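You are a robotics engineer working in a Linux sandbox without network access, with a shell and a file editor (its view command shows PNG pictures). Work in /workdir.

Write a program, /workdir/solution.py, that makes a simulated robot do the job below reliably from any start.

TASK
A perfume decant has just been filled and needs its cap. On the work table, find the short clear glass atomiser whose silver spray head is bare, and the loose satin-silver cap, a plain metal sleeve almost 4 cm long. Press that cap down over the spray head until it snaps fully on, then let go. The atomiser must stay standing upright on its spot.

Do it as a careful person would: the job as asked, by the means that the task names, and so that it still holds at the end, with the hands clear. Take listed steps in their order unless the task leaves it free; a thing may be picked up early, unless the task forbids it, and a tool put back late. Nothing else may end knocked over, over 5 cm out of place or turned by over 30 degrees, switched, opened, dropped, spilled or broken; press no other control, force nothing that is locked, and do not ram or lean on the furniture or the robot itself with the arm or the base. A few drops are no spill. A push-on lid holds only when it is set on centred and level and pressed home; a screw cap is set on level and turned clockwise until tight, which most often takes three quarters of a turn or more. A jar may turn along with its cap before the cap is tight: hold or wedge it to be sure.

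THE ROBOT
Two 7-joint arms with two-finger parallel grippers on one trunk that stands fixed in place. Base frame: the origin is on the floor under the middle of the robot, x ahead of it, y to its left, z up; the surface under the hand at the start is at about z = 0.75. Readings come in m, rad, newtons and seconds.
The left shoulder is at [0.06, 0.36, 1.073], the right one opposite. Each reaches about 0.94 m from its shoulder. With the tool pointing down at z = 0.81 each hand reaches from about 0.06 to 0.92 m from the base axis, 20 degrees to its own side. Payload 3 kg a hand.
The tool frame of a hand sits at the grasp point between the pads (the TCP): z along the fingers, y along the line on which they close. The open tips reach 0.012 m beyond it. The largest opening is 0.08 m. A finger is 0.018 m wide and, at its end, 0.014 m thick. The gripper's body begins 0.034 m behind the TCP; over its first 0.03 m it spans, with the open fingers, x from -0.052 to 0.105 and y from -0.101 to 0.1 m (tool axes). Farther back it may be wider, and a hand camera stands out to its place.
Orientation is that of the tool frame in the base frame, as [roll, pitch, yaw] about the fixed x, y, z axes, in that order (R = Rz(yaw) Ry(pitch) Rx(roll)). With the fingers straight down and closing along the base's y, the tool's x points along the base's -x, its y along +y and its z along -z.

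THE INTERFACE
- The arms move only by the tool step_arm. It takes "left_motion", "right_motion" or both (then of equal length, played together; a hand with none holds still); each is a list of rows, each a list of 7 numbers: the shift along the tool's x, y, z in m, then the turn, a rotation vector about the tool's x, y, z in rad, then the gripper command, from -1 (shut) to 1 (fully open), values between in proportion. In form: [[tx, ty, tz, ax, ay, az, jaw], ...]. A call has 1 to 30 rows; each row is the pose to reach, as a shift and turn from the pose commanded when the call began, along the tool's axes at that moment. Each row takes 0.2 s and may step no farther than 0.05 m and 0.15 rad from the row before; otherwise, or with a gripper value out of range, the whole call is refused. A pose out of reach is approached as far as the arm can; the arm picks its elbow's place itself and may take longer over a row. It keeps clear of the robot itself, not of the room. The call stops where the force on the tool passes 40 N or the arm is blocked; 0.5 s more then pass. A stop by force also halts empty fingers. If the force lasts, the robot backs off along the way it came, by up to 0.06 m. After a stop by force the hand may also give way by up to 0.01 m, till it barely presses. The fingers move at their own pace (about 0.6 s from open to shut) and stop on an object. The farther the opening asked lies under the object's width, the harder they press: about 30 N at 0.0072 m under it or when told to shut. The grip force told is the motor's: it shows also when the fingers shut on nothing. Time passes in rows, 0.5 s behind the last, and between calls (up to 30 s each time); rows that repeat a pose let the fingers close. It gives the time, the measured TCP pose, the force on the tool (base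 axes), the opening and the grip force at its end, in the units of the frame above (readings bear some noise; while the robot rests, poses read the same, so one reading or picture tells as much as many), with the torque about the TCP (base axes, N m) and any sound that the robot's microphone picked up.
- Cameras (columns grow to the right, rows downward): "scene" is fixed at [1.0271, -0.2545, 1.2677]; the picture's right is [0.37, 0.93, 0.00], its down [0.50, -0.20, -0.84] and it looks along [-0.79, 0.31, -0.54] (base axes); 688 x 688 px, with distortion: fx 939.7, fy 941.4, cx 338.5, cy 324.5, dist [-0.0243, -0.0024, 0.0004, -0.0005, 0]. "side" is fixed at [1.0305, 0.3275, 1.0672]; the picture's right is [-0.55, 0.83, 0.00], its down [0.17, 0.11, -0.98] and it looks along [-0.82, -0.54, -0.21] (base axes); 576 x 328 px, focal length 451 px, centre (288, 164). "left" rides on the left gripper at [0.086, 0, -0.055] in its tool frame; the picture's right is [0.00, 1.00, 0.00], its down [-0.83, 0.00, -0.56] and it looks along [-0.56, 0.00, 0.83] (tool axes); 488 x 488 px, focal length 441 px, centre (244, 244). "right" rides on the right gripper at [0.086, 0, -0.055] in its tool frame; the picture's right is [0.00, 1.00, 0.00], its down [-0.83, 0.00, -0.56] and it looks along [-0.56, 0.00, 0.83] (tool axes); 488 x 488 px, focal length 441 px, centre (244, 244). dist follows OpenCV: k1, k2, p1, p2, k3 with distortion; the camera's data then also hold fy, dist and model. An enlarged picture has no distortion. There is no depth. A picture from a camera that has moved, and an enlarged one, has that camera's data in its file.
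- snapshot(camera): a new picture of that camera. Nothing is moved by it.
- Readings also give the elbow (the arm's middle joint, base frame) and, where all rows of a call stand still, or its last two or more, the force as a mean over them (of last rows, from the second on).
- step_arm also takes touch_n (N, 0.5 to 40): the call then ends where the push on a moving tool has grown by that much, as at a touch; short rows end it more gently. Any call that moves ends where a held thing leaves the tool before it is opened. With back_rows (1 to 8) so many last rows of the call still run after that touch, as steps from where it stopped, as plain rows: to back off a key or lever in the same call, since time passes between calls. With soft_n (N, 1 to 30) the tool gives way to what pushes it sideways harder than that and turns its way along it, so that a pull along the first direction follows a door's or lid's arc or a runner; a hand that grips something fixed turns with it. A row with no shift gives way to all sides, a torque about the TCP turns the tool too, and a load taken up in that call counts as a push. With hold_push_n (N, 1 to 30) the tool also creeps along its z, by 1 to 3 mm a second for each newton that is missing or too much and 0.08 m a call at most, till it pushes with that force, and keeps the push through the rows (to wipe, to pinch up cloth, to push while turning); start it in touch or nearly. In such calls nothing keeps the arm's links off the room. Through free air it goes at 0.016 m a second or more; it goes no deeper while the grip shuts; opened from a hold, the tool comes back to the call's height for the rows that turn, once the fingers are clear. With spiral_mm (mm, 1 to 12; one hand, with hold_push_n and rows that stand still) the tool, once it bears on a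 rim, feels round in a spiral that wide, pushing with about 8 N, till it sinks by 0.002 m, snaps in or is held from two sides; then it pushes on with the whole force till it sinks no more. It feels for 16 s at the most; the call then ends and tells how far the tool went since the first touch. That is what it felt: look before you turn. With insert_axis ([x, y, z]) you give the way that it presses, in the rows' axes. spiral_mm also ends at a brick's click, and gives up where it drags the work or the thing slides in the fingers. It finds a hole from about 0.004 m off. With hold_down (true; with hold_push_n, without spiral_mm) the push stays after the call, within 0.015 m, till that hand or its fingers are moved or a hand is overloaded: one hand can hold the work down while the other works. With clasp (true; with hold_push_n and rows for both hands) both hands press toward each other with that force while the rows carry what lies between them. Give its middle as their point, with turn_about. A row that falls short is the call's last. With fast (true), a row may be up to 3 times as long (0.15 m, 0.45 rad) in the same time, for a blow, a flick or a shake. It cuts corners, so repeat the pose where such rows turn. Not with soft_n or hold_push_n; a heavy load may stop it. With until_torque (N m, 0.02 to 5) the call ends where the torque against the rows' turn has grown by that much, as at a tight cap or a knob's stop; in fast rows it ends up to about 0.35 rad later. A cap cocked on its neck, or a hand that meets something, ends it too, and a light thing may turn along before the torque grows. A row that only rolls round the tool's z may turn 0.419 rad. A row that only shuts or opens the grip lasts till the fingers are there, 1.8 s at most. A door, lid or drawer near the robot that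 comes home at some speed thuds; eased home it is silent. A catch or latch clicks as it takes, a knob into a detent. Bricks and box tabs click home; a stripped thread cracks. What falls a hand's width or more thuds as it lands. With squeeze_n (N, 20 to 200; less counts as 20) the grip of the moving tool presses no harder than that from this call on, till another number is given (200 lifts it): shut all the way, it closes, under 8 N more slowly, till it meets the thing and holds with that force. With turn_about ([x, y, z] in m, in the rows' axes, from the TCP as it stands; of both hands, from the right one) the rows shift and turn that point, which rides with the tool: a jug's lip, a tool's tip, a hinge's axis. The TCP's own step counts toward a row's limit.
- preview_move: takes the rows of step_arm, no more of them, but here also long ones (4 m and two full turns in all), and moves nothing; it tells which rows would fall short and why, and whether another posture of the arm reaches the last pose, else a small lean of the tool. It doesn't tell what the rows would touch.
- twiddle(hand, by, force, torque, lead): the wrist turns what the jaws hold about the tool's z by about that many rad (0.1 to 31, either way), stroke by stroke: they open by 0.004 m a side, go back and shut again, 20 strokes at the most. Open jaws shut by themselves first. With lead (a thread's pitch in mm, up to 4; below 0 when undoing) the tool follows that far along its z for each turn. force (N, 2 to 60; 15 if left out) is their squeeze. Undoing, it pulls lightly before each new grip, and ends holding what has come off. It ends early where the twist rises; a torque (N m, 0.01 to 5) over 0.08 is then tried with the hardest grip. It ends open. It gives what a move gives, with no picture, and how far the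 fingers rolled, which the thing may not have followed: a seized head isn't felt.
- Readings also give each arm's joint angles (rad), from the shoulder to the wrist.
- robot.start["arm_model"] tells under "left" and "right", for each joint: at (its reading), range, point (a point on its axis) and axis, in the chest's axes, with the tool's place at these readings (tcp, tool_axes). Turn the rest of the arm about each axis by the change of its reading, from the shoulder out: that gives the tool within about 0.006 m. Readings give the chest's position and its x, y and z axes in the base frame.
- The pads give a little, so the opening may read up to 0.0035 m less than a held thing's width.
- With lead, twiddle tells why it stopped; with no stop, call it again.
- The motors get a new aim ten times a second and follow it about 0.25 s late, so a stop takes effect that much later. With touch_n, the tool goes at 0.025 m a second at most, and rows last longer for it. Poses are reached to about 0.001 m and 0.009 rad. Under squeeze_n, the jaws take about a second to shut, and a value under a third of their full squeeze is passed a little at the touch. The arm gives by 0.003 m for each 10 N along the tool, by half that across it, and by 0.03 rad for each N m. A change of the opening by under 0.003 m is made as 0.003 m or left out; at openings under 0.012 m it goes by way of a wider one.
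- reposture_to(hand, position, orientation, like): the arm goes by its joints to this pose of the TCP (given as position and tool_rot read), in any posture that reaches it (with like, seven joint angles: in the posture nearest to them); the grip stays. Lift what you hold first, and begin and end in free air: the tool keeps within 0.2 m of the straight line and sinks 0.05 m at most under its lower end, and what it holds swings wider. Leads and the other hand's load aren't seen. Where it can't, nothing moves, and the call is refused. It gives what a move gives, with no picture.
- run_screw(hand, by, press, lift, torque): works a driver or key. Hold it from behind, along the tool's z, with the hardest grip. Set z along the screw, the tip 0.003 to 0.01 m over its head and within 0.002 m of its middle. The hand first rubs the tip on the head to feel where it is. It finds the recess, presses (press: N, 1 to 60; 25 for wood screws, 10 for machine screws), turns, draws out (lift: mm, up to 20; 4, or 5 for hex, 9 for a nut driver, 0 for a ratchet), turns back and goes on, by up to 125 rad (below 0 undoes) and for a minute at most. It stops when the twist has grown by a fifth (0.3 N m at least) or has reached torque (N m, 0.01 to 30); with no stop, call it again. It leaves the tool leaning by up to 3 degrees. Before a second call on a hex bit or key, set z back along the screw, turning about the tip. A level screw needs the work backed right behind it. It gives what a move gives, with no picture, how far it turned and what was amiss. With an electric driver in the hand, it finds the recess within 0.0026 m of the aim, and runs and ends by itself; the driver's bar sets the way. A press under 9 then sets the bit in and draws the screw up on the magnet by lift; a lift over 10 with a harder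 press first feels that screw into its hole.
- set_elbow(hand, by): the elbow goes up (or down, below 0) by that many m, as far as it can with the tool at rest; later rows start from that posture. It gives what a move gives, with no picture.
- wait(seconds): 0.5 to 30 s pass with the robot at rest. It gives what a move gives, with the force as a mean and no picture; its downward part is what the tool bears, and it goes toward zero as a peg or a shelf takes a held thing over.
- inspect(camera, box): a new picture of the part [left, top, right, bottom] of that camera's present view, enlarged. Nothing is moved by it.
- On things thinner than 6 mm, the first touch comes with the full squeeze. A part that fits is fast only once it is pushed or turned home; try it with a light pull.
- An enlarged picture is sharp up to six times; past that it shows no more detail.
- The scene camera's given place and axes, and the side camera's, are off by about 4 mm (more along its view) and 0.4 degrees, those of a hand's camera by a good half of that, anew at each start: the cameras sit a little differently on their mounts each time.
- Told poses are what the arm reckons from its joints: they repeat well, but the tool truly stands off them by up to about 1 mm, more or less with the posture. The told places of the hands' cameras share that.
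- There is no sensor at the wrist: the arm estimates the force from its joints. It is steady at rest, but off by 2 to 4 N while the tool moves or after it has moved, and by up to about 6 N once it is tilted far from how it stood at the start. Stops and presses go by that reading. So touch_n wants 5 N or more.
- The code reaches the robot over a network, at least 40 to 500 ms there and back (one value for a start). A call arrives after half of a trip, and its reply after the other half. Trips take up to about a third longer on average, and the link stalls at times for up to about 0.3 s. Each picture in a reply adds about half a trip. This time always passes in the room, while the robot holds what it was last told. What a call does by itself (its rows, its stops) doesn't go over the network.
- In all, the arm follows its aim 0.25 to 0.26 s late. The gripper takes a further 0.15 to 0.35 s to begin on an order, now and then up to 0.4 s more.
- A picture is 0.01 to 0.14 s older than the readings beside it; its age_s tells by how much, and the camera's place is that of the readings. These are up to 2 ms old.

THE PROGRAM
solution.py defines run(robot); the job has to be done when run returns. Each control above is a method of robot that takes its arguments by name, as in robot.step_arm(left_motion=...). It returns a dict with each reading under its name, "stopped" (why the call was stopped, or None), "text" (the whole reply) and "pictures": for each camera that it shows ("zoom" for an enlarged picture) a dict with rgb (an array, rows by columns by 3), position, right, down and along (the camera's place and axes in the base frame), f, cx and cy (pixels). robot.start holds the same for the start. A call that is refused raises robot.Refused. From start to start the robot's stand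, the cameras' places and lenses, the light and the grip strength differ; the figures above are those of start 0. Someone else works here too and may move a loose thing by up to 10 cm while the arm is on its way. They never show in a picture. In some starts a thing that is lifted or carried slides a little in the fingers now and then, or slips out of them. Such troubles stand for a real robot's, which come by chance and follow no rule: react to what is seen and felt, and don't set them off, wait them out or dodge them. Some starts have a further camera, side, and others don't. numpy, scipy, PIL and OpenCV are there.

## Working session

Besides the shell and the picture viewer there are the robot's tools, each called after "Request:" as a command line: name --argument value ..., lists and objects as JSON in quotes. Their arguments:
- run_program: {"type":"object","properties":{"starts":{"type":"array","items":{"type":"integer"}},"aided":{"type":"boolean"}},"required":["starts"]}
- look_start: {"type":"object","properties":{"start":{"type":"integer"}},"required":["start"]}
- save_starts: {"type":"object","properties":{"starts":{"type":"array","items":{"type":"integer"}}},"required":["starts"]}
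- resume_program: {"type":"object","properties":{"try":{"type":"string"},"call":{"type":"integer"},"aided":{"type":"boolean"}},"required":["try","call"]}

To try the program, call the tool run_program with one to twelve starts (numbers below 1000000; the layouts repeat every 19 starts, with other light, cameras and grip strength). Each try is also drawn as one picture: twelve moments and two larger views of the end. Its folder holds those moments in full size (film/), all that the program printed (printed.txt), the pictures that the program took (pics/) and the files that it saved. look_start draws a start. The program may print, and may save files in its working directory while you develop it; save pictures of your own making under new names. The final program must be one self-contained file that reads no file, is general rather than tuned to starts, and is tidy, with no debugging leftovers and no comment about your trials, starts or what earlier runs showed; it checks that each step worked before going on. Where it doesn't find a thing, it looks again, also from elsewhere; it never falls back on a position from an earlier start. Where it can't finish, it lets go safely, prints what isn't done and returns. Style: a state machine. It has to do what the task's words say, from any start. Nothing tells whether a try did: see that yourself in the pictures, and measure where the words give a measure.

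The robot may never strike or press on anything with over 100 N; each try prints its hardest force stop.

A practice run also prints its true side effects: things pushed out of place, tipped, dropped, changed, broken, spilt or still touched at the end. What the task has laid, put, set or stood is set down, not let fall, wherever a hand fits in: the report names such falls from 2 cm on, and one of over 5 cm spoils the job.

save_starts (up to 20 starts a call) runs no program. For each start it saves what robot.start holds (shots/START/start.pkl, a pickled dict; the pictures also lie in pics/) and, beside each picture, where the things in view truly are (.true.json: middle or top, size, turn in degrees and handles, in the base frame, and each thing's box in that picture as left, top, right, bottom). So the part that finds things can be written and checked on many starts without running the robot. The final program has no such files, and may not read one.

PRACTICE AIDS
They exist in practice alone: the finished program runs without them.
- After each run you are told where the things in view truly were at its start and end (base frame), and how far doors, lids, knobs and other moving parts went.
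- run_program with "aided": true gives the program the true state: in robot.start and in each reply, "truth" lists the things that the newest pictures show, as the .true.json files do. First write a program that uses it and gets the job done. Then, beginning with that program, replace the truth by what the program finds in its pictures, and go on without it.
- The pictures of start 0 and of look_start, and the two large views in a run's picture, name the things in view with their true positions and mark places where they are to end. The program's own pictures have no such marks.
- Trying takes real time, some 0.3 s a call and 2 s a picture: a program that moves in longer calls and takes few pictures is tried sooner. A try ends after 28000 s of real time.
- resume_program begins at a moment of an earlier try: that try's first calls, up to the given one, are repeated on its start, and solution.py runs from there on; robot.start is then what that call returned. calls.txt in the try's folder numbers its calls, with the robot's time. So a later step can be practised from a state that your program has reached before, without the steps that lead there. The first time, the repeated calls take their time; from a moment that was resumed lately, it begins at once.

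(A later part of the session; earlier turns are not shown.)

Request:
run_program --starts '[400,401,402,403,404,405,406,407,408,409]'

```text
start 400: the program ran to its end; ended at 117 s after 83 calls; force stops 0; side effects: none; picture: runs/040_start400/film.png
truly, at the start (base frame, m): spray pump middle [0.62, -0.04, 0.787], turned 90.0 degrees; long satin overcap middle [0.62, 0.1, 0.768], turned 90.0 degrees; toner cap middle [0.851, -0.214, 0.918], turned 178.0 degrees; short silver-capped atomiser button middle [0.62, -0.04, 0.817], slid to -0.0 (shut 0.0, open 0.003); toner bottle middle [0.851, -0.214, 0.835], turned 178.0 degrees; short silver-capped perfume atomiser middle [0.62, -0.04, 0.777], turned 90.0 degrees; lettered box lid middle [0.722, -0.454, 0.778], turned 91.0 degrees; test tube middle [0.852, 0.192, 0.832], turned 90.0 degrees; test tube middle [0.853, 0.217, 0.832], turned 90.0 degrees; test tube middle [0.85, 0.167, 0.832], turned 90.0 degrees; test tube middle [0.848, 0.142, 0.832], turned 90.0 degrees; test tube middle [0.846, 0.117, 0.832], turned 90.0 degrees; flat gift box middle [0.722, -0.454, 0.77], turned 91.0 degrees; square sample cap middle [0.882, 0.215, 0.838], turned 98.0 degrees; wide sample cap middle [0.908, -0.21, 0.813], turned 90.0 degrees; flacon cap middle [0.829, -0.129, 0.764], turned 93.0 degrees
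truly, at the end (base frame, m): spray pump middle [0.62, -0.04, 0.787], turned 90.0 degrees; long satin overcap middle [0.62, -0.04, 0.816], turned 90.0 degrees; short silver-capped atomiser button middle [0.62, -0.04, 0.817], slid to -0.0 (shut 0.0, open 0.003); short silver-capped perfume atomiser middle [0.62, -0.04, 0.777], turned 90.0 degrees; toner cap middle [0.851, -0.214, 0.918], turned 178.0 degrees; flacon cap middle [0.833, -0.021, 0.764], turned 84.0 degrees; flacon cap middle [0.829, -0.129, 0.764], turned 93.0 degrees; test tube middle [0.846, 0.117, 0.832], turned 90.0 degrees; test tube middle [0.848, 0.142, 0.832], turned 90.0 degrees; toner bottle middle [0.851, -0.214, 0.835], turned 178.0 degrees; dropper cap middle [0.896, 0.05, 0.806], turned 125.0 degrees; test tube middle [0.85, 0.167, 0.832], turned 90.0 degrees; black perfume flacon middle [0.886, -0.027, 0.764], turned 84.0 degrees; green perfume flacon middle [0.881, -0.126, 0.764], turned 93.0 degrees; dropper bottle middle [0.896, 0.05, 0.785], turned 125.0 degrees; dropper cap middle [0.916, 0.085, 0.804], turned 120.0 degrees
truly, parts that move: short silver-capped atomiser button slides from 0 (shut) to 3 (open) mm: -0 at the start, -0 to -0 on the way, -0 at the end
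The cap is snapped on and the atomiser stands upright.

start 401: the program ran to its end; ended at 82 s after 68 calls; force stops 0; side effects: none; picture: runs/040_start401/film.png
truly, at the start (base frame, m): spray pump middle [0.52, -0.09, 0.787], turned 90.0 degrees; toner cap middle [0.751, -0.264, 0.918], turned 178.0 degrees; test tube middle [0.753, 0.167, 0.832], turned 90.0 degrees; test tube middle [0.752, 0.142, 0.832], turned 90.0 degrees; toner bottle middle [0.751, -0.264, 0.835], turned 178.0 degrees; square sample cap middle [0.782, 0.165, 0.838], turned 98.0 degrees; test tube middle [0.75, 0.117, 0.832], turned 90.0 degrees; square sample cap middle [0.781, 0.14, 0.842], turned 86.0 degrees; slim glass vial middle [0.78, 0.346, 0.819], turned 88.0 degrees; test tube middle [0.748, 0.092, 0.832], turned 90.0 degrees; slim glass vial middle [0.781, 0.364, 0.819], turned 88.0 degrees; large storage basket middle [0.626, 0.482, 0.83], turned 89.0 degrees; sample cap middle [0.783, -0.239, 0.815], turned 90.0 degrees; slim glass vial middle [0.783, 0.383, 0.819], turned 88.0 degrees; white wiping cloth middle [0.625, 0.42, 0.754], its own corners [[0.688, 0.363, 0.754], [0.671, 0.492, 0.754], [0.562, 0.477, 0.754], [0.58, 0.348, 0.755]], 100% lying open; sample cap middle [0.792, -0.261, 0.814], turned 90.0 degrees
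truly, at the end (base frame, m): spray pump middle [0.521, -0.09, 0.787], turned 90.0 degrees; long satin overcap middle [0.521, -0.09, 0.816], turned 90.0 degrees; short silver-capped atomiser button middle [0.521, -0.09, 0.817], slid to -0.0 (shut 0.0, open 0.003); short silver-capped perfume atomiser middle [0.521, -0.09, 0.777], turned 90.0 degrees; toner cap middle [0.751, -0.264, 0.918], turned 178.0 degrees; flacon cap middle [0.733, -0.071, 0.764], turned 84.0 degrees; flacon cap middle [0.729, -0.179, 0.764], turned 93.0 degrees; test tube middle [0.746, 0.067, 0.832], turned 90.0 degrees; test tube middle [0.748, 0.092, 0.832], turned 90.0 degrees; toner bottle middle [0.751, -0.264, 0.835], turned 178.0 degrees; dropper cap middle [0.796, -0.001, 0.806], turned 125.0 degrees; large storage basket middle [0.626, 0.482, 0.83], turned 89.0 degrees; test tube middle [0.75, 0.117, 0.832], turned 90.0 degrees; sample cap middle [0.783, -0.239, 0.815], turned 90.0 degrees; black perfume flacon middle [0.786, -0.077, 0.764], turned 84.0 degrees; wide sample cap middle [0.777, 0.09, 0.82], turned 90.0 degrees
truly, parts that move: short silver-capped atomiser button slides from 0 (shut) to 3 (open) mm: -0 at the start, -0 to -0 on the way, -0 at the end
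The cap is snapped on and the atomiser stands upright.

start 402: the program ran to its end; ended at 95 s after 74 calls; force stops 0; side effects: none; picture: runs/040_start402/film.png
truly, at the start (base frame, m): spray pump middle [0.57, -0.09, 0.787], turned 90.0 degrees; toner cap middle [0.801, -0.264, 0.918], turned 178.0 degrees; lettered box lid middle [0.672, -0.504, 0.778], turned 91.0 degrees; test tube middle [0.803, 0.167, 0.832], turned 90.0 degrees; toner bottle middle [0.801, -0.264, 0.835], turned 178.0 degrees; large storage basket middle [0.676, 0.482, 0.83], turned 89.0 degrees; flat gift box middle [0.672, -0.504, 0.77], turned 91.0 degrees; test tube middle [0.802, 0.142, 0.832], turned 90.0 degrees; white wiping cloth middle [0.675, 0.42, 0.754], its own corners [[0.738, 0.364, 0.754], [0.72, 0.492, 0.754], [0.611, 0.477, 0.754], [0.629, 0.348, 0.755]], 100% lying open; square sample cap middle [0.832, 0.165, 0.838], turned 98.0 degrees; test tube middle [0.8, 0.117, 0.832], turned 90.0 degrees; slim glass vial middle [0.83, 0.346, 0.819], turned 88.0 degrees; square sample cap middle [0.831, 0.14, 0.842], turned 86.0 degrees; test tube middle [0.798, 0.092, 0.832], turned 90.0 degrees; short silver-capped atomiser button middle [0.57, -0.09, 0.817], slid to -0.0 (shut 0.0, open 0.003); slim glass vial middle [0.833, 0.384, 0.819], turned 88.0 degrees
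truly, at the end (base frame, m): spray pump middle [0.57, -0.089, 0.787], turned 90.0 degrees; long satin overcap middle [0.57, -0.089, 0.816], turned 90.0 degrees; short silver-capped perfume atomiser middle [0.57, -0.089, 0.777], turned 90.0 degrees; toner cap middle [0.801, -0.264, 0.918], turned 178.0 degrees; flacon cap middle [0.783, -0.071, 0.764], turned 84.0 degrees; flacon cap middle [0.779, -0.179, 0.764], turned 93.0 degrees; test tube middle [0.796, 0.067, 0.832], turned 90.0 degrees; test tube middle [0.798, 0.092, 0.832], turned 90.0 degrees; toner bottle middle [0.801, -0.264, 0.835], turned 178.0 degrees; dropper cap middle [0.847, 0.0, 0.806], turned 125.0 degrees; sample cap middle [0.833, -0.239, 0.815], turned 90.0 degrees; test tube middle [0.8, 0.117, 0.832], turned 90.0 degrees; black perfume flacon middle [0.836, -0.077, 0.764], turned 84.0 degrees; wide sample cap middle [0.827, 0.09, 0.82], turned 90.0 degrees; green perfume flacon middle [0.831, -0.176, 0.764], turned 93.0 degrees; dropper bottle middle [0.847, 0.0, 0.785], turned 125.0 degrees
truly, parts that move: short silver-capped atomiser button slides from 0 (shut) to 3 (open) mm: -0 at the start, -0 to -0 on the way, -0 at the end
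The cap is snapped on and the atomiser stands upright.

start 403: the program ran to its end; ended at 92 s after 81 calls; force stops 0; side effects: none; picture: runs/040_start403/film.png
truly, at the start (base frame, m): spray pump middle [0.62, -0.09, 0.787], turned 90.0 degrees; long satin overcap middle [0.62, 0.05, 0.768], turned 90.0 degrees; toner cap middle [0.851, -0.264, 0.918], turned 178.0 degrees; lettered box lid middle [0.722, -0.504, 0.778], turned 91.0 degrees; short silver-capped atomiser button middle [0.62, -0.09, 0.817], slid to -0.0 (shut 0.0, open 0.003); toner bottle middle [0.851, -0.264, 0.835], turned 178.0 degrees; flat gift box middle [0.722, -0.504, 0.77], turned 91.0 degrees; short silver-capped perfume atomiser middle [0.62, -0.09, 0.777], turned 90.0 degrees; test tube middle [0.853, 0.167, 0.832], turned 90.0 degrees; white wiping cloth middle [0.725, 0.42, 0.754], its own corners [[0.788, 0.363, 0.754], [0.771, 0.492, 0.754], [0.662, 0.477, 0.754], [0.68, 0.348, 0.755]], 100% lying open; test tube middle [0.852, 0.142, 0.832], turned 90.0 degrees; test tube middle [0.85, 0.117, 0.832], turned 90.0 degrees; large storage basket middle [0.726, 0.482, 0.83], turned 89.0 degrees; test tube middle [0.848, 0.092, 0.832], turned 90.0 degrees; test tube middle [0.846, 0.067, 0.832], turned 90.0 degrees; flacon cap middle [0.829, -0.179, 0.764], turned 93.0 degrees
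truly, at the end (base frame, m): spray pump middle [0.62, -0.09, 0.787], turned 90.0 degrees; long satin overcap middle [0.62, -0.09, 0.816], turned 90.0 degrees; short silver-capped atomiser button middle [0.62, -0.09, 0.817], slid to -0.0 (shut 0.0, open 0.003); short silver-capped perfume atomiser middle [0.62, -0.09, 0.777], turned 90.0 degrees; toner cap middle [0.851, -0.264, 0.918], turned 178.0 degrees; flacon cap middle [0.833, -0.071, 0.764], turned 84.0 degrees; flacon cap middle [0.829, -0.179, 0.764], turned 93.0 degrees; test tube middle [0.846, 0.067, 0.832], turned 90.0 degrees; test tube middle [0.848, 0.092, 0.832], turned 90.0 degrees; toner bottle middle [0.851, -0.264, 0.835], turned 178.0 degrees; dropper cap middle [0.896, -0.001, 0.806], turned 125.0 degrees; test tube middle [0.85, 0.117, 0.832], turned 90.0 degrees; black perfume flacon middle [0.886, -0.077, 0.764], turned 84.0 degrees; wide sample cap middle [0.877, 0.09, 0.82], turned 90.0 degrees; green perfume flacon middle [0.881, -0.176, 0.764], turned 93.0 degrees; dropper bottle middle [0.896, -0.001, 0.785], turned 125.0 degrees
truly, parts that move: short silver-capped atomiser button slides from 0 (shut) to 3 (open) mm: -0 at the start, -0 to -0 on the way, -0 at the end
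The cap is snapped on and the atomiser stands upright.

start 404: the program ran to its end; ended at 103 s after 72 calls; force stops 0; side effects: none; picture: runs/040_start404/film.png
truly, at the start (base frame, m): spray pump middle [0.62, -0.04, 0.787], turned 90.0 degrees; long satin overcap middle [0.62, 0.1, 0.768], turned 90.0 degrees; lettered box lid middle [0.722, -0.454, 0.778], turned 91.0 degrees; toner bottle middle [0.851, -0.214, 0.835], turned 178.0 degrees; short silver-capped atomiser button middle [0.62, -0.04, 0.817], slid to -0.0 (shut 0.0, open 0.003); flat gift box middle [0.722, -0.454, 0.77], turned 91.0 degrees; short silver-capped perfume atomiser middle [0.62, -0.04, 0.777], turned 90.0 degrees; flacon cap middle [0.829, -0.129, 0.764], turned 93.0 degrees; wide sample cap middle [0.908, -0.21, 0.813], turned 90.0 degrees; wide frosted sample tube middle [0.908, -0.21, 0.78], turned 90.0 degrees; green perfume flacon middle [0.881, -0.126, 0.764], turned 93.0 degrees; test tube middle [0.85, 0.167, 0.832], turned 90.0 degrees; test tube middle [0.852, 0.192, 0.832], turned 90.0 degrees; test tube middle [0.848, 0.142, 0.832], turned 90.0 degrees; test tube middle [0.853, 0.217, 0.832], turned 90.0 degrees; test tube middle [0.846, 0.117, 0.832], turned 90.0 degrees
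truly, at the end (base frame, m): spray pump middle [0.621, -0.04, 0.787], turned 90.0 degrees; long satin overcap middle [0.621, -0.04, 0.816], turned 90.0 degrees; short silver-capped atomiser button middle [0.621, -0.04, 0.817], slid to -0.0 (shut 0.0, open 0.003); short silver-capped perfume atomiser middle [0.621, -0.04, 0.777], turned 90.0 degrees; flacon cap middle [0.833, -0.021, 0.764], turned 84.0 degrees; flacon cap middle [0.829, -0.129, 0.764], turned 93.0 degrees; test tube middle [0.846, 0.117, 0.832], turned 90.0 degrees; test tube middle [0.848, 0.142, 0.832], turned 90.0 degrees; toner bottle middle [0.851, -0.214, 0.835], turned 178.0 degrees; test tube middle [0.85, 0.167, 0.832], turned 90.0 degrees; black perfume flacon middle [0.886, -0.027, 0.764], turned 84.0 degrees; green perfume flacon middle [0.881, -0.126, 0.764], turned 93.0 degrees; dropper bottle middle [0.896, 0.05, 0.785], turned 125.0 degrees; test tube middle [0.852, 0.192, 0.832], turned 90.0 degrees; test tube rack middle [0.863, 0.154, 0.786], turned 86.0 degrees; wide sample cap middle [0.908, -0.21, 0.813], turned 90.0 degrees
truly, parts that move: short silver-capped atomiser button slides from 0 (shut) to 3 (open) mm: -0 at the start, -0 to -0 on the way, -0 at the end
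The cap is snapped on and the atomiser stands upright.

start 405: the program ran to its end; ended at 114 s after 85 calls; force stops 0; side effects: none; picture: runs/040_start405/film.png
truly, at the start (base frame, m): spray pump middle [0.52, -0.09, 0.787], turned 90.0 degrees; toner cap middle [0.751, -0.264, 0.918], turned 178.0 degrees; long satin overcap middle [0.52, 0.05, 0.768], turned 90.0 degrees; lettered box lid middle [0.622, -0.504, 0.778], turned 91.0 degrees; toner bottle middle [0.751, -0.264, 0.835], turned 178.0 degrees; test tube middle [0.753, 0.167, 0.832], turned 90.0 degrees; test tube middle [0.752, 0.142, 0.832], turned 90.0 degrees; test tube middle [0.75, 0.117, 0.832], turned 90.0 degrees; sample cap middle [0.792, -0.261, 0.814], turned 90.0 degrees; test tube middle [0.748, 0.092, 0.832], turned 90.0 degrees; sample cap middle [0.783, -0.239, 0.815], turned 90.0 degrees; test tube middle [0.746, 0.067, 0.832], turned 90.0 degrees; short silver-capped atomiser button middle [0.52, -0.09, 0.817], slid to -0.0 (shut 0.0, open 0.003); square sample cap middle [0.781, 0.14, 0.842], turned 86.0 degrees; square sample cap middle [0.782, 0.165, 0.838], turned 98.0 degrees; wide sample cap middle [0.808, -0.26, 0.813], turned 90.0 degrees
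truly, at the end (base frame, m): spray pump middle [0.521, -0.09, 0.787], turned 90.0 degrees; long satin overcap middle [0.521, -0.09, 0.816], turned 90.0 degrees; short silver-capped atomiser button middle [0.521, -0.09, 0.817], slid to -0.0 (shut 0.0, open 0.003); short silver-capped perfume atomiser middle [0.521, -0.09, 0.777], turned 90.0 degrees; toner cap middle [0.751, -0.264, 0.918], turned 178.0 degrees; flacon cap middle [0.733, -0.071, 0.764], turned 84.0 degrees; flacon cap middle [0.729, -0.179, 0.764], turned 93.0 degrees; test tube middle [0.746, 0.067, 0.832], turned 90.0 degrees; spray pump middle [0.772, -0.176, 0.765], turned 93.0 degrees; sample cap middle [0.6, 0.52, 0.818], turned 90.0 degrees; test tube middle [0.748, 0.092, 0.832], turned 90.0 degrees; toner bottle middle [0.751, -0.264, 0.835], turned 178.0 degrees; dropper cap middle [0.797, 0.0, 0.806], turned 125.0 degrees; large storage basket middle [0.626, 0.482, 0.83], turned 89.0 degrees; sample cap middle [0.783, -0.239, 0.815], turned 90.0 degrees; test tube middle [0.75, 0.117, 0.832], turned 90.0 degrees
truly, parts that move: short silver-capped atomiser button slides from 0 (shut) to 3 (open) mm: -0 at the start, -0 to -0 on the way, -0 at the end
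The cap is snapped on and the atomiser stands upright.

start 406: the program ran to its end; ended at 108 s after 80 calls; force stops 0; side effects: none; picture: runs/040_start406/film.png
truly, at the start (base frame, m): spray pump middle [0.57, -0.09, 0.787], turned 90.0 degrees; test tube middle [0.803, 0.167, 0.832], turned 90.0 degrees; test tube middle [0.802, 0.142, 0.832], turned 90.0 degrees; test tube middle [0.8, 0.117, 0.832], turned 90.0 degrees; test tube middle [0.798, 0.092, 0.832], turned 90.0 degrees; square sample cap middle [0.831, 0.14, 0.842], turned 86.0 degrees; square sample cap middle [0.832, 0.165, 0.838], turned 98.0 degrees; test tube middle [0.796, 0.067, 0.832], turned 90.0 degrees; wide sample cap middle [0.827, 0.09, 0.82], turned 90.0 degrees; long satin overcap middle [0.57, 0.05, 0.768], turned 90.0 degrees; yellow-capped sample vial middle [0.831, 0.14, 0.798], turned 86.0 degrees; red-capped sample vial middle [0.832, 0.165, 0.796], turned 98.0 degrees; test tube rack middle [0.813, 0.104, 0.786], turned 86.0 degrees; gold-capped sample vial middle [0.827, 0.09, 0.787], turned 90.0 degrees; toner cap middle [0.801, -0.264, 0.918], turned 178.0 degrees; slim glass vial middle [0.83, 0.346, 0.819], turned 88.0 degrees
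truly, at the end (base frame, m): spray pump middle [0.57, -0.09, 0.787], turned 90.0 degrees; long satin overcap middle [0.57, -0.09, 0.816], turned 90.0 degrees; short silver-capped atomiser button middle [0.57, -0.09, 0.817], slid to -0.0 (shut 0.0, open 0.003); short silver-capped perfume atomiser middle [0.57, -0.09, 0.777], turned 90.0 degrees; toner cap middle [0.801, -0.264, 0.918], turned 178.0 degrees; flacon cap middle [0.783, -0.071, 0.764], turned 84.0 degrees; flacon cap middle [0.779, -0.179, 0.764], turned 93.0 degrees; test tube middle [0.796, 0.067, 0.832], turned 90.0 degrees; test tube middle [0.798, 0.092, 0.832], turned 90.0 degrees; toner bottle middle [0.801, -0.264, 0.835], turned 178.0 degrees; dropper cap middle [0.847, 0.0, 0.806], turned 125.0 degrees; test tube middle [0.8, 0.117, 0.832], turned 90.0 degrees; sample cap middle [0.833, -0.239, 0.815], turned 90.0 degrees; black perfume flacon middle [0.836, -0.077, 0.764], turned 84.0 degrees; wide sample cap middle [0.827, 0.09, 0.82], turned 90.0 degrees; green perfume flacon middle [0.831, -0.176, 0.764], turned 93.0 degrees
truly, parts that move: short silver-capped atomiser button slides from 0 (shut) to 3 (open) mm: -0 at the start, -0 to -0 on the way, -0 at the end
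The cap is snapped on and the atomiser stands upright.

start 407: the program ran to its end; ended at 80 s after 74 calls; force stops 0; side effects: none; picture: runs/040_start407/film.png
truly, at the start (base frame, m): spray pump middle [0.62, -0.09, 0.787], turned 90.0 degrees; short silver-capped atomiser button middle [0.62, -0.09, 0.817], slid to -0.0 (shut 0.0, open 0.003); short silver-capped perfume atomiser middle [0.62, -0.09, 0.777], turned 90.0 degrees; long satin overcap middle [0.62, 0.05, 0.768], turned 90.0 degrees; toner bottle middle [0.851, -0.264, 0.835], turned 178.0 degrees; flacon cap middle [0.829, -0.179, 0.764], turned 93.0 degrees; sample cap middle [0.883, -0.239, 0.815], turned 90.0 degrees; lettered box lid middle [0.722, -0.504, 0.778], turned 91.0 degrees; white-capped sample tube middle [0.883, -0.239, 0.781], turned 90.0 degrees; flat gift box middle [0.722, -0.504, 0.77], turned 91.0 degrees; test tube middle [0.853, 0.167, 0.832], turned 90.0 degrees; test tube middle [0.852, 0.142, 0.832], turned 90.0 degrees; flacon cap middle [0.833, -0.071, 0.764], turned 84.0 degrees; test tube middle [0.85, 0.117, 0.832], turned 90.0 degrees; test tube middle [0.848, 0.092, 0.832], turned 90.0 degrees; test tube middle [0.846, 0.067, 0.832], turned 90.0 degrees
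truly, at the end (base frame, m): spray pump middle [0.62, -0.09, 0.787], turned 90.0 degrees; long satin overcap middle [0.62, -0.09, 0.816], turned 90.0 degrees; short silver-capped atomiser button middle [0.62, -0.09, 0.817], slid to -0.0 (shut 0.0, open 0.003); short silver-capped perfume atomiser middle [0.62, -0.09, 0.777], turned 90.0 degrees; flacon cap middle [0.833, -0.071, 0.764], turned 84.0 degrees; flacon cap middle [0.829, -0.179, 0.764], turned 93.0 degrees; test tube middle [0.846, 0.067, 0.832], turned 90.0 degrees; toner bottle middle [0.851, -0.264, 0.835], turned 178.0 degrees; test tube middle [0.848, 0.092, 0.832], turned 90.0 degrees; dropper cap middle [0.897, 0.0, 0.806], turned 125.0 degrees; sample cap middle [0.883, -0.239, 0.815], turned 90.0 degrees; test tube middle [0.85, 0.117, 0.832], turned 90.0 degrees; black perfume flacon middle [0.886, -0.077, 0.764], turned 84.0 degrees; wide sample cap middle [0.877, 0.09, 0.82], turned 90.0 degrees; green perfume flacon middle [0.881, -0.176, 0.764], turned 93.0 degrees; dropper bottle middle [0.897, 0.0, 0.785], turned 125.0 degrees
truly, parts that move: short silver-capped atomiser button slides from 0 (shut) to 3 (open) mm: -0 at the start, -0 to -0 on the way, -0 at the end
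The cap is snapped on and the atomiser stands upright.

start 408: the program ran to its end; ended at 99 s after 79 calls; force stops 0; side effects: none; picture: runs/040_start408/film.png
truly, at the start (base frame, m): spray pump middle [0.62, -0.04, 0.787], turned 90.0 degrees; long satin overcap middle [0.62, 0.1, 0.768], turned 90.0 degrees; toner cap middle [0.851, -0.214, 0.918], turned 178.0 degrees; short silver-capped atomiser button middle [0.62, -0.04, 0.817], slid to -0.0 (shut 0.0, open 0.003); lettered box lid middle [0.722, -0.454, 0.778], turned 91.0 degrees; short silver-capped perfume atomiser middle [0.62, -0.04, 0.777], turned 90.0 degrees; toner bottle middle [0.851, -0.214, 0.835], turned 178.0 degrees; flat gift box middle [0.722, -0.454, 0.77], turned 91.0 degrees; test tube middle [0.848, 0.142, 0.832], turned 90.0 degrees; test tube middle [0.846, 0.117, 0.832], turned 90.0 degrees; flacon cap middle [0.829, -0.129, 0.764], turned 93.0 degrees; test tube middle [0.85, 0.167, 0.832], turned 90.0 degrees; test tube middle [0.852, 0.192, 0.832], turned 90.0 degrees; test tube middle [0.853, 0.217, 0.832], turned 90.0 degrees; square sample cap middle [0.881, 0.19, 0.842], turned 86.0 degrees; square sample cap middle [0.882, 0.215, 0.838], turned 98.0 degrees
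truly, at the end (base frame, m): spray pump middle [0.619, -0.04, 0.787], turned 90.0 degrees; long satin overcap middle [0.619, -0.04, 0.816], turned 90.0 degrees; short silver-capped atomiser button middle [0.619, -0.04, 0.817], slid to -0.0 (shut 0.0, open 0.003); short silver-capped perfume atomiser middle [0.619, -0.04, 0.777], turned 90.0 degrees; toner cap middle [0.851, -0.214, 0.918], turned 178.0 degrees; flacon cap middle [0.833, -0.021, 0.764], turned 84.0 degrees; test tube middle [0.846, 0.117, 0.832], turned 90.0 degrees; test tube middle [0.848, 0.142, 0.832], turned 90.0 degrees; toner bottle middle [0.851, -0.214, 0.835], turned 178.0 degrees; dropper cap middle [0.896, 0.049, 0.806], turned 125.0 degrees; black perfume flacon middle [0.886, -0.027, 0.764], turned 84.0 degrees; test tube rack middle [0.863, 0.154, 0.786], turned 86.0 degrees; lettered box lid middle [0.722, -0.454, 0.778], turned 91.0 degrees
truly, parts that move: short silver-capped atomiser button slides from 0 (shut) to 3 (open) mm: -0 at the start, -0 to -0 on the way, -0 at the end
The cap is snapped on and the atomiser stands upright.

start 409: the program ran to its end; ended at 103 s after 82 calls; force stops 0; side effects: none; picture: runs/040_start409/film.png
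truly, at the start (base frame, m): spray pump middle [0.52, -0.09, 0.787], turned 90.0 degrees; toner cap middle [0.751, -0.264, 0.918], turned 178.0 degrees; test tube middle [0.753, 0.167, 0.832], turned 90.0 degrees; long satin overcap middle [0.52, 0.05, 0.768], turned 90.0 degrees; test tube middle [0.752, 0.142, 0.832], turned 90.0 degrees; test tube middle [0.75, 0.117, 0.832], turned 90.0 degrees; square sample cap middle [0.782, 0.165, 0.838], turned 98.0 degrees; test tube middle [0.748, 0.092, 0.832], turned 90.0 degrees; square sample cap middle [0.781, 0.14, 0.842], turned 86.0 degrees; test tube middle [0.746, 0.067, 0.832], turned 90.0 degrees; short silver-capped atomiser button middle [0.52, -0.09, 0.817], slid to -0.0 (shut 0.0, open 0.003); red-capped sample vial middle [0.782, 0.165, 0.796], turned 98.0 degrees; wide sample cap middle [0.777, 0.09, 0.82], turned 90.0 degrees; yellow-capped sample vial middle [0.781, 0.14, 0.798], turned 86.0 degrees; toner bottle middle [0.751, -0.264, 0.835], turned 178.0 degrees; large storage basket middle [0.626, 0.482, 0.83], turned 89.0 degrees
truly, at the end (base frame, m): spray pump middle [0.52, -0.089, 0.787], turned 90.0 degrees; long satin overcap middle [0.52, -0.089, 0.816], turned 90.0 degrees; short silver-capped atomiser button middle [0.52, -0.089, 0.817], slid to -0.0 (shut 0.0, open 0.003); short silver-capped perfume atomiser middle [0.52, -0.089, 0.777], turned 90.0 degrees; toner cap middle [0.751, -0.264, 0.918], turned 178.0 degrees; flacon cap middle [0.733, -0.071, 0.764], turned 84.0 degrees; flacon cap middle [0.729, -0.179, 0.764], turned 93.0 degrees; test tube middle [0.746, 0.067, 0.832], turned 90.0 degrees; test tube middle [0.748, 0.092, 0.832], turned 90.0 degrees; toner bottle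 middle [0.751, -0.264, 0.835], turned 178.0 degrees; dropper cap middle [0.797, 0.0, 0.806], turned 125.0 degrees; large storage basket middle [0.626, 0.482, 0.83], turned 89.0 degrees; test tube middle [0.75, 0.117, 0.832], turned 90.0 degrees; sample cap middle [0.783, -0.239, 0.815], turned 90.0 degrees; black perfume flacon middle [0.786, -0.077, 0.764], turned 84.0 degrees; wide sample cap middle [0.777, 0.09, 0.82], turned 90.0 degrees
truly, parts that move: short silver-capped atomiser button slides from 0 (shut) to 3 (open) mm: -0 at the start, -0 to -0 on the way, -0 at the end
The cap is snapped on and the atomiser stands upright.
```

```bash
cd /workdir && for d in runs/040_start40*; do echo "$d snap=$(grep -c snapshot $d/calls.txt) elbow=$(grep -c set_elbow $d/calls.txt) calls=$(wc -l < $d/calls.txt) printed=$(cat $d/printed.txt | tr '\n' ' ')"; done; ls runs/040_start400 runs/040_start400/film; cmp solution.py dev/main.py && echo same; sed -n 325,625p solution.py
```

```text
runs/040_start400 snap=3 elbow=0 calls=83 printed=The cap is snapped on and the atomiser stands upright. 
runs/040_start401 snap=3 elbow=0 calls=68 printed=The cap is snapped on and the atomiser stands upright. 
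runs/040_start402 snap=3 elbow=0 calls=74 printed=The cap is snapped on and the atomiser stands upright. 
runs/040_start403 snap=3 elbow=0 calls=81 printed=The cap is snapped on and the atomiser stands upright. 
runs/040_start404 snap=3 elbow=0 calls=72 printed=The cap is snapped on and the atomiser stands upright. 
runs/040_start405 snap=3 elbow=0 calls=85 printed=The cap is snapped on and the atomiser stands upright. 
runs/040_start406 snap=3 elbow=0 calls=80 printed=The cap is snapped on and the atomiser stands upright. 
runs/040_start407 snap=3 elbow=0 calls=74 printed=The cap is snapped on and the atomiser stands upright. 
runs/040_start408 snap=3 elbow=0 calls=79 printed=The cap is snapped on and the atomiser stands upright. 
runs/040_start409 snap=3 elbow=0 calls=82 printed=The cap is snapped on and the atomiser stands upright. 
runs/040_start400:
calls.txt
film
film.png
pics
printed.txt
solution.py

runs/040_start400/film:
00_0s.png
01_13s.png
02_24s.png
03_31s.png
04_43s.png
05_54s.png
06_66s.png
07_80s.png
08_93s.png
09_99s.png
10_111s.png
11_117s.png
same
                     mount[:3] / 0.0025, mount[3:] / 0.004]

    mount = optimize.least_squares(cost, np.zeros(6), x_scale=1e-3).x
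    seen = places(mount)
    return mount, seen[-1], np.linalg.norm(seen - seen.mean(0), axis=1).max()


# ---------------------------------------------------------------- one arm

class Hand:
    """One arm with its gripper and camera, commanded in the base frame."""

    def __init__(self, robot, side):
        self.robot, self.side = robot, side
        self.reading = robot.start
        self.aim, self.aim_axes = self.position, self.axes
        self.opening = self.width
        self.mount, self.calibrated = np.zeros(6), False
        self.shoulder = (np.array(robot.start["arm_model"][side]["point"][0])
                         + robot.start["chest position"])
        self.lens = dict(robot.start["pictures"][side])
        self.lens["position"] = (self.lens["position"] - self.position) @ self.axes
        for axis in ("right", "down", "along"):
            self.lens[axis] = self.lens[axis] @ self.axes

    @property
    def position(self):
        return np.array(self.reading[f"{self.side}_position"])

    @property
    def axes(self):
        return Rotation.from_euler("xyz", self.reading[f"{self.side}_tool_rot"]).as_matrix()

    @property
    def width(self):
        return self.reading[f"{self.side}_gripper_width"]

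    @property
    def grips(self):
        return self.opening == 0 and self.width > CAP_WIDTH - 0.004

    @property
    def push(self):
        """The upward force on the tool."""
        return self.reading.get(f"{self.side}_mean force", self.reading[f"{self.side}_ft_force"])[2]

    @property
    def heard_snap(self):
        return any(line.startswith("heard") and ("snap" in line or "click" in line)
                   for line in self.reading["text"].splitlines())

    def reaches(self, point):
        return level_gap(point, self.shoulder) < REACH

    def move(self, position=None, axes=None, opening=None, pace=0.03, rest=1, **options):
        """Go straight to a pose at pace metres a row; tells whether the way was free."""
        position = self.aim if position is None else np.asarray(position, float)
        axes = self.aim_axes if axes is None else axes
        if opening is not None:
            self.opening = opening
        jaw = float(np.clip(2 * self.opening / FULL_OPENING - 1, -1, 1))
        while True:
            shift = (position - self.aim) @ self.aim_axes
            swing = Rotation.from_matrix(self.aim_axes.T @ axes).as_rotvec()
            count = int(np.ceil(max(np.linalg.norm(shift) / pace, np.linalg.norm(swing) / 0.12, 1)))
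            shares = np.arange(1, min(count, 30 - rest) + 1) / count
            rows = [[*map(float, share * shift), *map(float, share * swing), jaw] for share in shares]
            rows += rows[-1:] * rest
            self.reading = self.robot.step_arm(**{f"{self.side}_motion": rows}, **options)
            if self.reading["stopped"] or "out of reach" in self.reading["text"]:
                self.give_way(shift)
                return False
            self.aim = self.aim + self.aim_axes @ (shares[-1] * shift)
            self.aim_axes = self.aim_axes @ turn(shares[-1] * swing)
            if shares[-1] == 1:
                return True

    def give_way(self, shift):
        """Follow where a stop has left the commanded pose."""
        if "row's line" in self.reading["text"] and np.linalg.norm(shift) > 1e-5:
            way = unit(self.aim_axes @ shift)
            self.aim = self.aim + way * (way @ (self.position - self.aim))
        else:
            self.aim = self.position
        self.aim_axes = self.axes

    def nudge(self, shift, **options):
        return self.move(self.aim + shift, **options)

    def rise(self, height=SAFE_Z):
        return self.aim[2] > height - 0.002 or self.nudge((height - self.aim[2]) * UP, rest=0)

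    def travel(self, position, axes, height):
        """Rise to at least this height, cross over and come down; tells whether the way was free."""
        top = max(height, position[2])
        return (self.rise(top) and self.move(level(position) + top * UP, axes)
                and (top == position[2] or self.move(position)))

    def swing_over(self, point, axes, height):
        """Turn the hand over a point, from the middle of the arm's range; tells whether it could."""
        x, y, _ = point - self.shoulder
        middle = pointing_down(np.arctan2(y, x) - np.sign(self.shoulder[1]) * np.pi / 4)
        if (Rotation.from_matrix(middle.T @ axes).magnitude() > WRIST_RANGE
                or not self.travel(level(point) + height * UP, middle, height)):
            return False
        self.reading = self.robot.set_elbow(hand=self.side, by=0.4)
        return self.move(axes=axes)

    def camera_at(self, position, axes):
        """The camera as it would stand with the tool at this pose."""
        picture = dict(self.lens, position=position + axes @ self.lens["position"])
        picture.update({axis: axes @ self.lens[axis] for axis in ("right", "down", "along")})
        return View(picture, self.mount)

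    def look(self):
        return View(self.robot.snapshot(camera=self.side)["pictures"][self.side], self.mount)

    def look_closely(self, point, half):
        """An enlarged picture of what lies within half metres of the point."""
        camera = self.camera_at(self.position, self.axes)
        reach = int(np.clip(half * camera.focal / camera.local(point)[2], 40, camera.size.min() / 2))
        u, v = (int(c) for c in np.clip(camera.pixels(point), reach, camera.size - reach))
        reply = self.robot.inspect(camera=self.side, box=[u - reach, v - reach, u + reach, v + reach])
        return View(reply["pictures"]["zoom"], self.mount)

    def measure(self, guess, radius, slack=0.006, **options):
        return find_disc(self.look_closely(guess, radius + slack), guess, radius, slack, **options)

    def search(self, radius, height, leeway=0.018):
        """A level disc of this radius at about this height anywhere in view, or None."""
        view = self.look()
        middle = level(view.origin + 0.24 * unit(level(view.axes[:, 2]))) + height * UP
        radii = radius * np.array([0.94, 1.05, 1.16])
        for score, spot, _ in find_circles(view, middle, UP, 0.3, radii, 4):
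            disc = self.measure(spot, radius, slack=0.015) if score > 0.4 else None
            if disc and abs(disc.centre[2] - height) < leeway:
                return disc
        return None

    def find(self, radius, height):
        """Search, and see from a step aside that the disc keeps its place, as no round shadow does."""
        disc, start = self.search(radius, height), self.aim
        if disc is None:
            return None
        self.nudge([0.0, np.copysign(0.1, disc.centre[1] - start[1]), 0.0])
        again = self.measure(disc.centre, radius, slack=0.015)
        self.move(start)
        return disc if again and off_sight(again, disc.centre) < 0.004 else None


# ---------------------------------------------------------------- the job

class Capping:
    """The state machine: each state does one step, checks it and returns the next state."""

    def __init__(self, robot):
        self.robot = robot
        self.hands = [Hand(robot, "right"), Hand(robot, "left")]
        self.hand = self.hands[0]
        self.button = None          # middle of the spray button's top
        self.cap = None             # middle of the cap's top, while it stands on the table
        self.grasp = None           # the cap's top and axis in the tool's frame, while it is held
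        self.fallen = None          # its middle and the way to its closed end, while it lies
        self.taken = None           # the tool's pose as it took the fallen cap
        self.rest_push = 0.0        # the force reading before the cap bears on anything
        self.snapped = False
        self.visits = Counter()

    def run(self):
        state = self.survey
        while state is not None:
            self.visits[state.__name__] += 1
            try:
                if self.visits[state.__name__] > MOST_VISITS:
                    raise Unfinished(f"the step '{state.__name__}' keeps failing")
                state = state()
            except (Unfinished, self.robot.Refused) as trouble:
                print(f"Not done: the cap is not known to be snapped on, as {trouble}.")
                state = None if self.visits["give_up"] else self.give_up

    # ------------------------------------------------------------ helpers

    def park(self, hand):
        spot = np.array([hand.shoulder[0] + 0.34, 1.4 * hand.shoulder[1], 1.07])
        if np.linalg.norm(hand.aim - spot) > 0.01:
            hand.travel(spot, pointing_down(), SAFE_Z)

    def take_over(self, hand):
        self.park(next(other for other in self.hands if other is not hand))
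        self.hand = hand

    def vantages(self):
        """Move the working hand from one outlook to the next."""
        for vantage in np.array(VANTAGES):
            if self.hand.reaches(vantage) and self.hand.travel(vantage, pointing_down(), SAFE_Z):
                yield vantage

    def view_from(self, point, offset, axes, height):
        """Bring the hand to where the point lies at this offset in the tool's frame."""
        return self.hand.travel(point - axes @ offset, axes, height)

    def holding(self):
        return self.hand.grips and self.hand.width < CAP_WIDTH + 0.004

    def spot_cap(self, slack):
        """Measure the standing cap anew; tells whether it is still there."""
        disc = self.hand.measure(self.cap, CAP_DISC, slack)
        if disc:
            self.cap = disc.centre
        return disc is not None

    def atomiser_came_near(self):
        """Whether the atomiser has been moved to where the hand at the cap might meet it."""
        seen = self.hand.search(BUTTON_DISC, self.button[2], leeway=0.008)
        return (seen is not None and level_gap(seen.centre, self.button) > 0.015
                and level_gap(seen.centre, self.cap) < 0.13)

    def find_upside_down(self):
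        """The place of a cap that stands on its top, and the way to its closed end, or None."""
        bore = self.hand.find(CAP_BORE, TABLE_Z + CAP_LENGTH)
        return (bore.centre, -UP) if bore and is_hollow(bore) else None

    def sight_cap(self):
        """Measure the cap between the fingers: the middle of its rim and its axis, or None."""
        hand = self.hand
        top, axis = hand.position + hand.axes @ self.grasp[0], hand.axes @ self.grasp[1]
        leans = [turn(angle * hand.axes[:, 1]) @ axis for angle in (0, -0.12, 0.12, -0.24, 0.24)]
        disc = (hand.measure(top, CAP_DISC, 0.005, normals=leans[:1], may_lean=True)
                or hand.measure(top, CAP_DISC, 0.012, normals=leans, may_lean=True))
        if disc is None:
            return None
        self.grasp = (disc.centre - hand.position) @ hand.axes, disc.normal @ hand.axes
        return disc.centre - CAP_LENGTH * disc.normal, disc.normal

    def held_cap(self):
        return self.sight_cap() if self.holding() else None

    def clear_height(self):
        """The TCP's height at which the held cap passes well over the atomiser."""
        return self.button[2] + HOVER + 0.008 + CAP_LENGTH + self.grasp[0][2]

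    def grip_plan(self):
        """Tool axes, and where the cap's top is to lie in them, that keep clear of the atomiser."""
        def room(yaw):
            x, y, _ = (self.button - self.cap) @ pointing_down(yaw)
            return palm_room((x, y)), max(abs(x) - 0.009, abs(y) - WORK_OPENING / 2 - 0.025) - 0.018

        if self.cap[2] > self.button[2]:
            return pointing_down(), np.array([0.001, 0.0, -GRIP_DEPTH])
        yaws = sorted(np.arange(-1.5, 1.51, 0.15), key=abs)
        yaw = max(yaws, key=lambda yaw: (min(room(yaw)[1], 0.0), room(yaw)[0] > 0))
        if room(yaw)[1] < 0:
            raise Unfinished("the cap stands too close to the atomiser to be taken")
        depth = GRIP_DEPTH if room(yaw)[0] > 0 else self.cap[2] + PALM - self.button[2] - 0.003
        return pointing_down(yaw), np.array([0.001, 0.0, -depth])

    def steer(self, target, tolerance=0.00025, tries=6):
        """Shift the held cap's rim over the target; gives the rim as last seen, or None."""
        for attempt in range(tries + 1):
            held = self.held_cap()
            if held is None:
                return None
            error = level(target - held[0])
            if np.linalg.norm(error) < tolerance or attempt == tries:
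                return held[0]
            self.hand.nudge(error if attempt == 0 else 0.7 * error, pace=0.002)

    def press_home(self, rest_push):
        """Push down in short steps until the snap, the force limit or a slip, then ease off."""
        hand = self.hand
        start, aim = hand.position, hand.aim
        for _ in range(18):
            drift = level(hand.position - start)
            free = hand.nudge(-0.0015 * UP - 0.5 * drift, pace=0.0005, rest=2)
            if self.snapped:
                break
            self.snapped = hand.heard_snap
            if not free or hand.push - rest_push > MOST_PUSH or start[2] - hand.position[2] > 0.004:
                break
        hand.move(level(aim) + hand.position[2] * UP, pace=0.002)

    def peel(self, across, axis):
        """Stand the cap up, bear down lightly and tilt the finger off it, as tape is peeled."""
        hand = self.hand
        leaning = (hand.position[2] - TABLE_Z) * axis @ across
        hand.nudge(-np.clip(leaning, 0.0, PLAY) * across, pace=0.002)
        start, axes = hand.aim, hand.aim_axes
        pad = start + hand.opening / 2 * across
        hand.nudge(-0.003 * UP, pace=0.001)
        for angle in np.arange(0.05, 0.36, 0.05):
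            if hand.position[2] - hand.aim[2] < 0.001:
                break
            tilt = turn(angle * np.cross(across, UP))
            hand.move(pad + tilt @ (start - pad) - 0.003 * UP, tilt @ axes, pace=0.001)
        hand.move(start, axes, pace=0.001)
        hand.nudge(PLAY * across, pace=0.001)

    def let_go(self):
        """Open the fingers, see that the cap doesn't go along with one of them, and lift them."""
        hand = self.hand
        looks = 5 if self.holding() else 0
```

View /workdir/runs/040_start400/film.png

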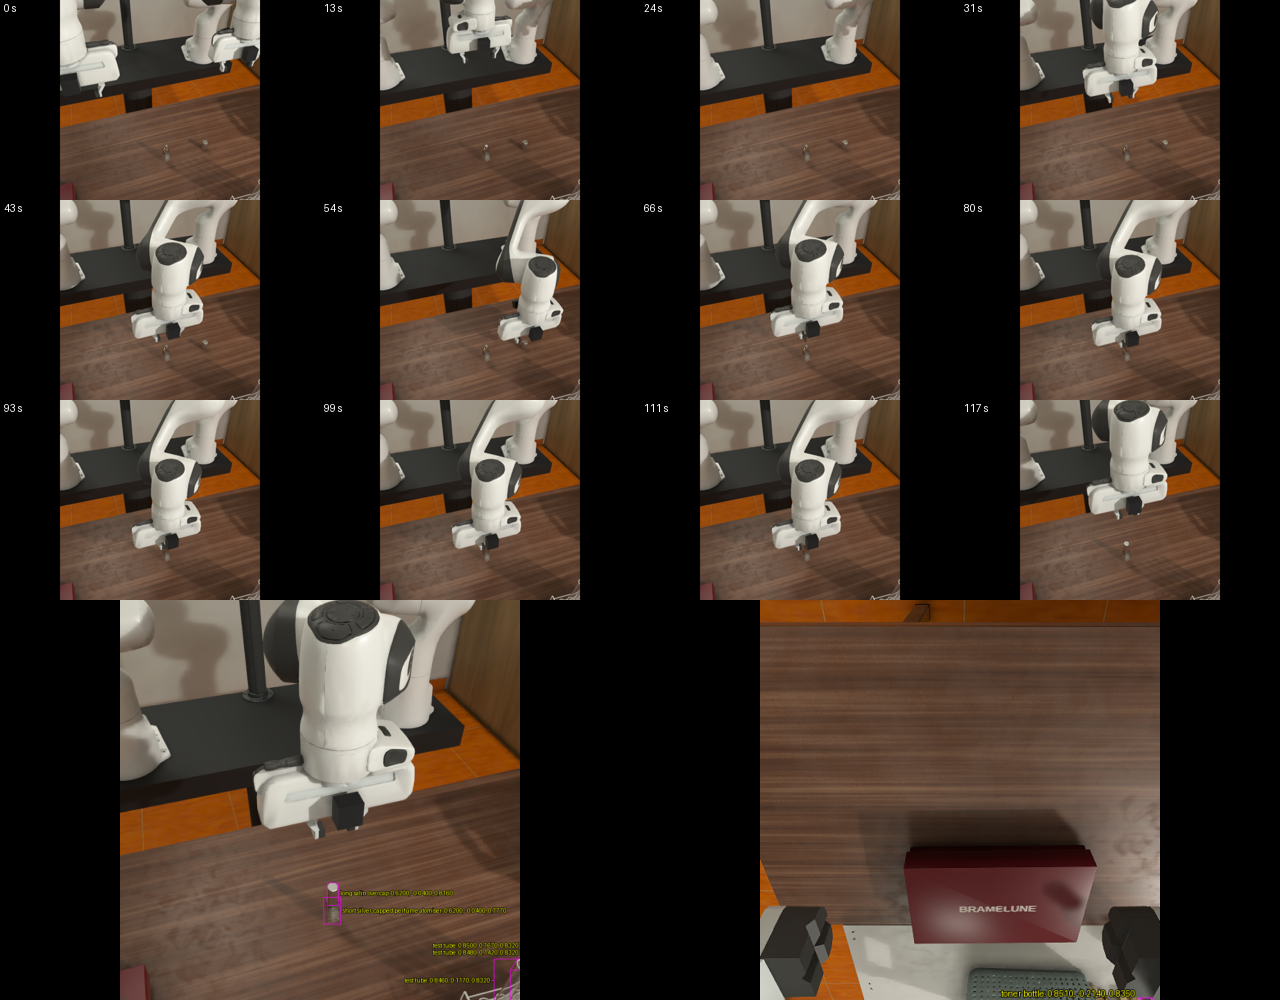

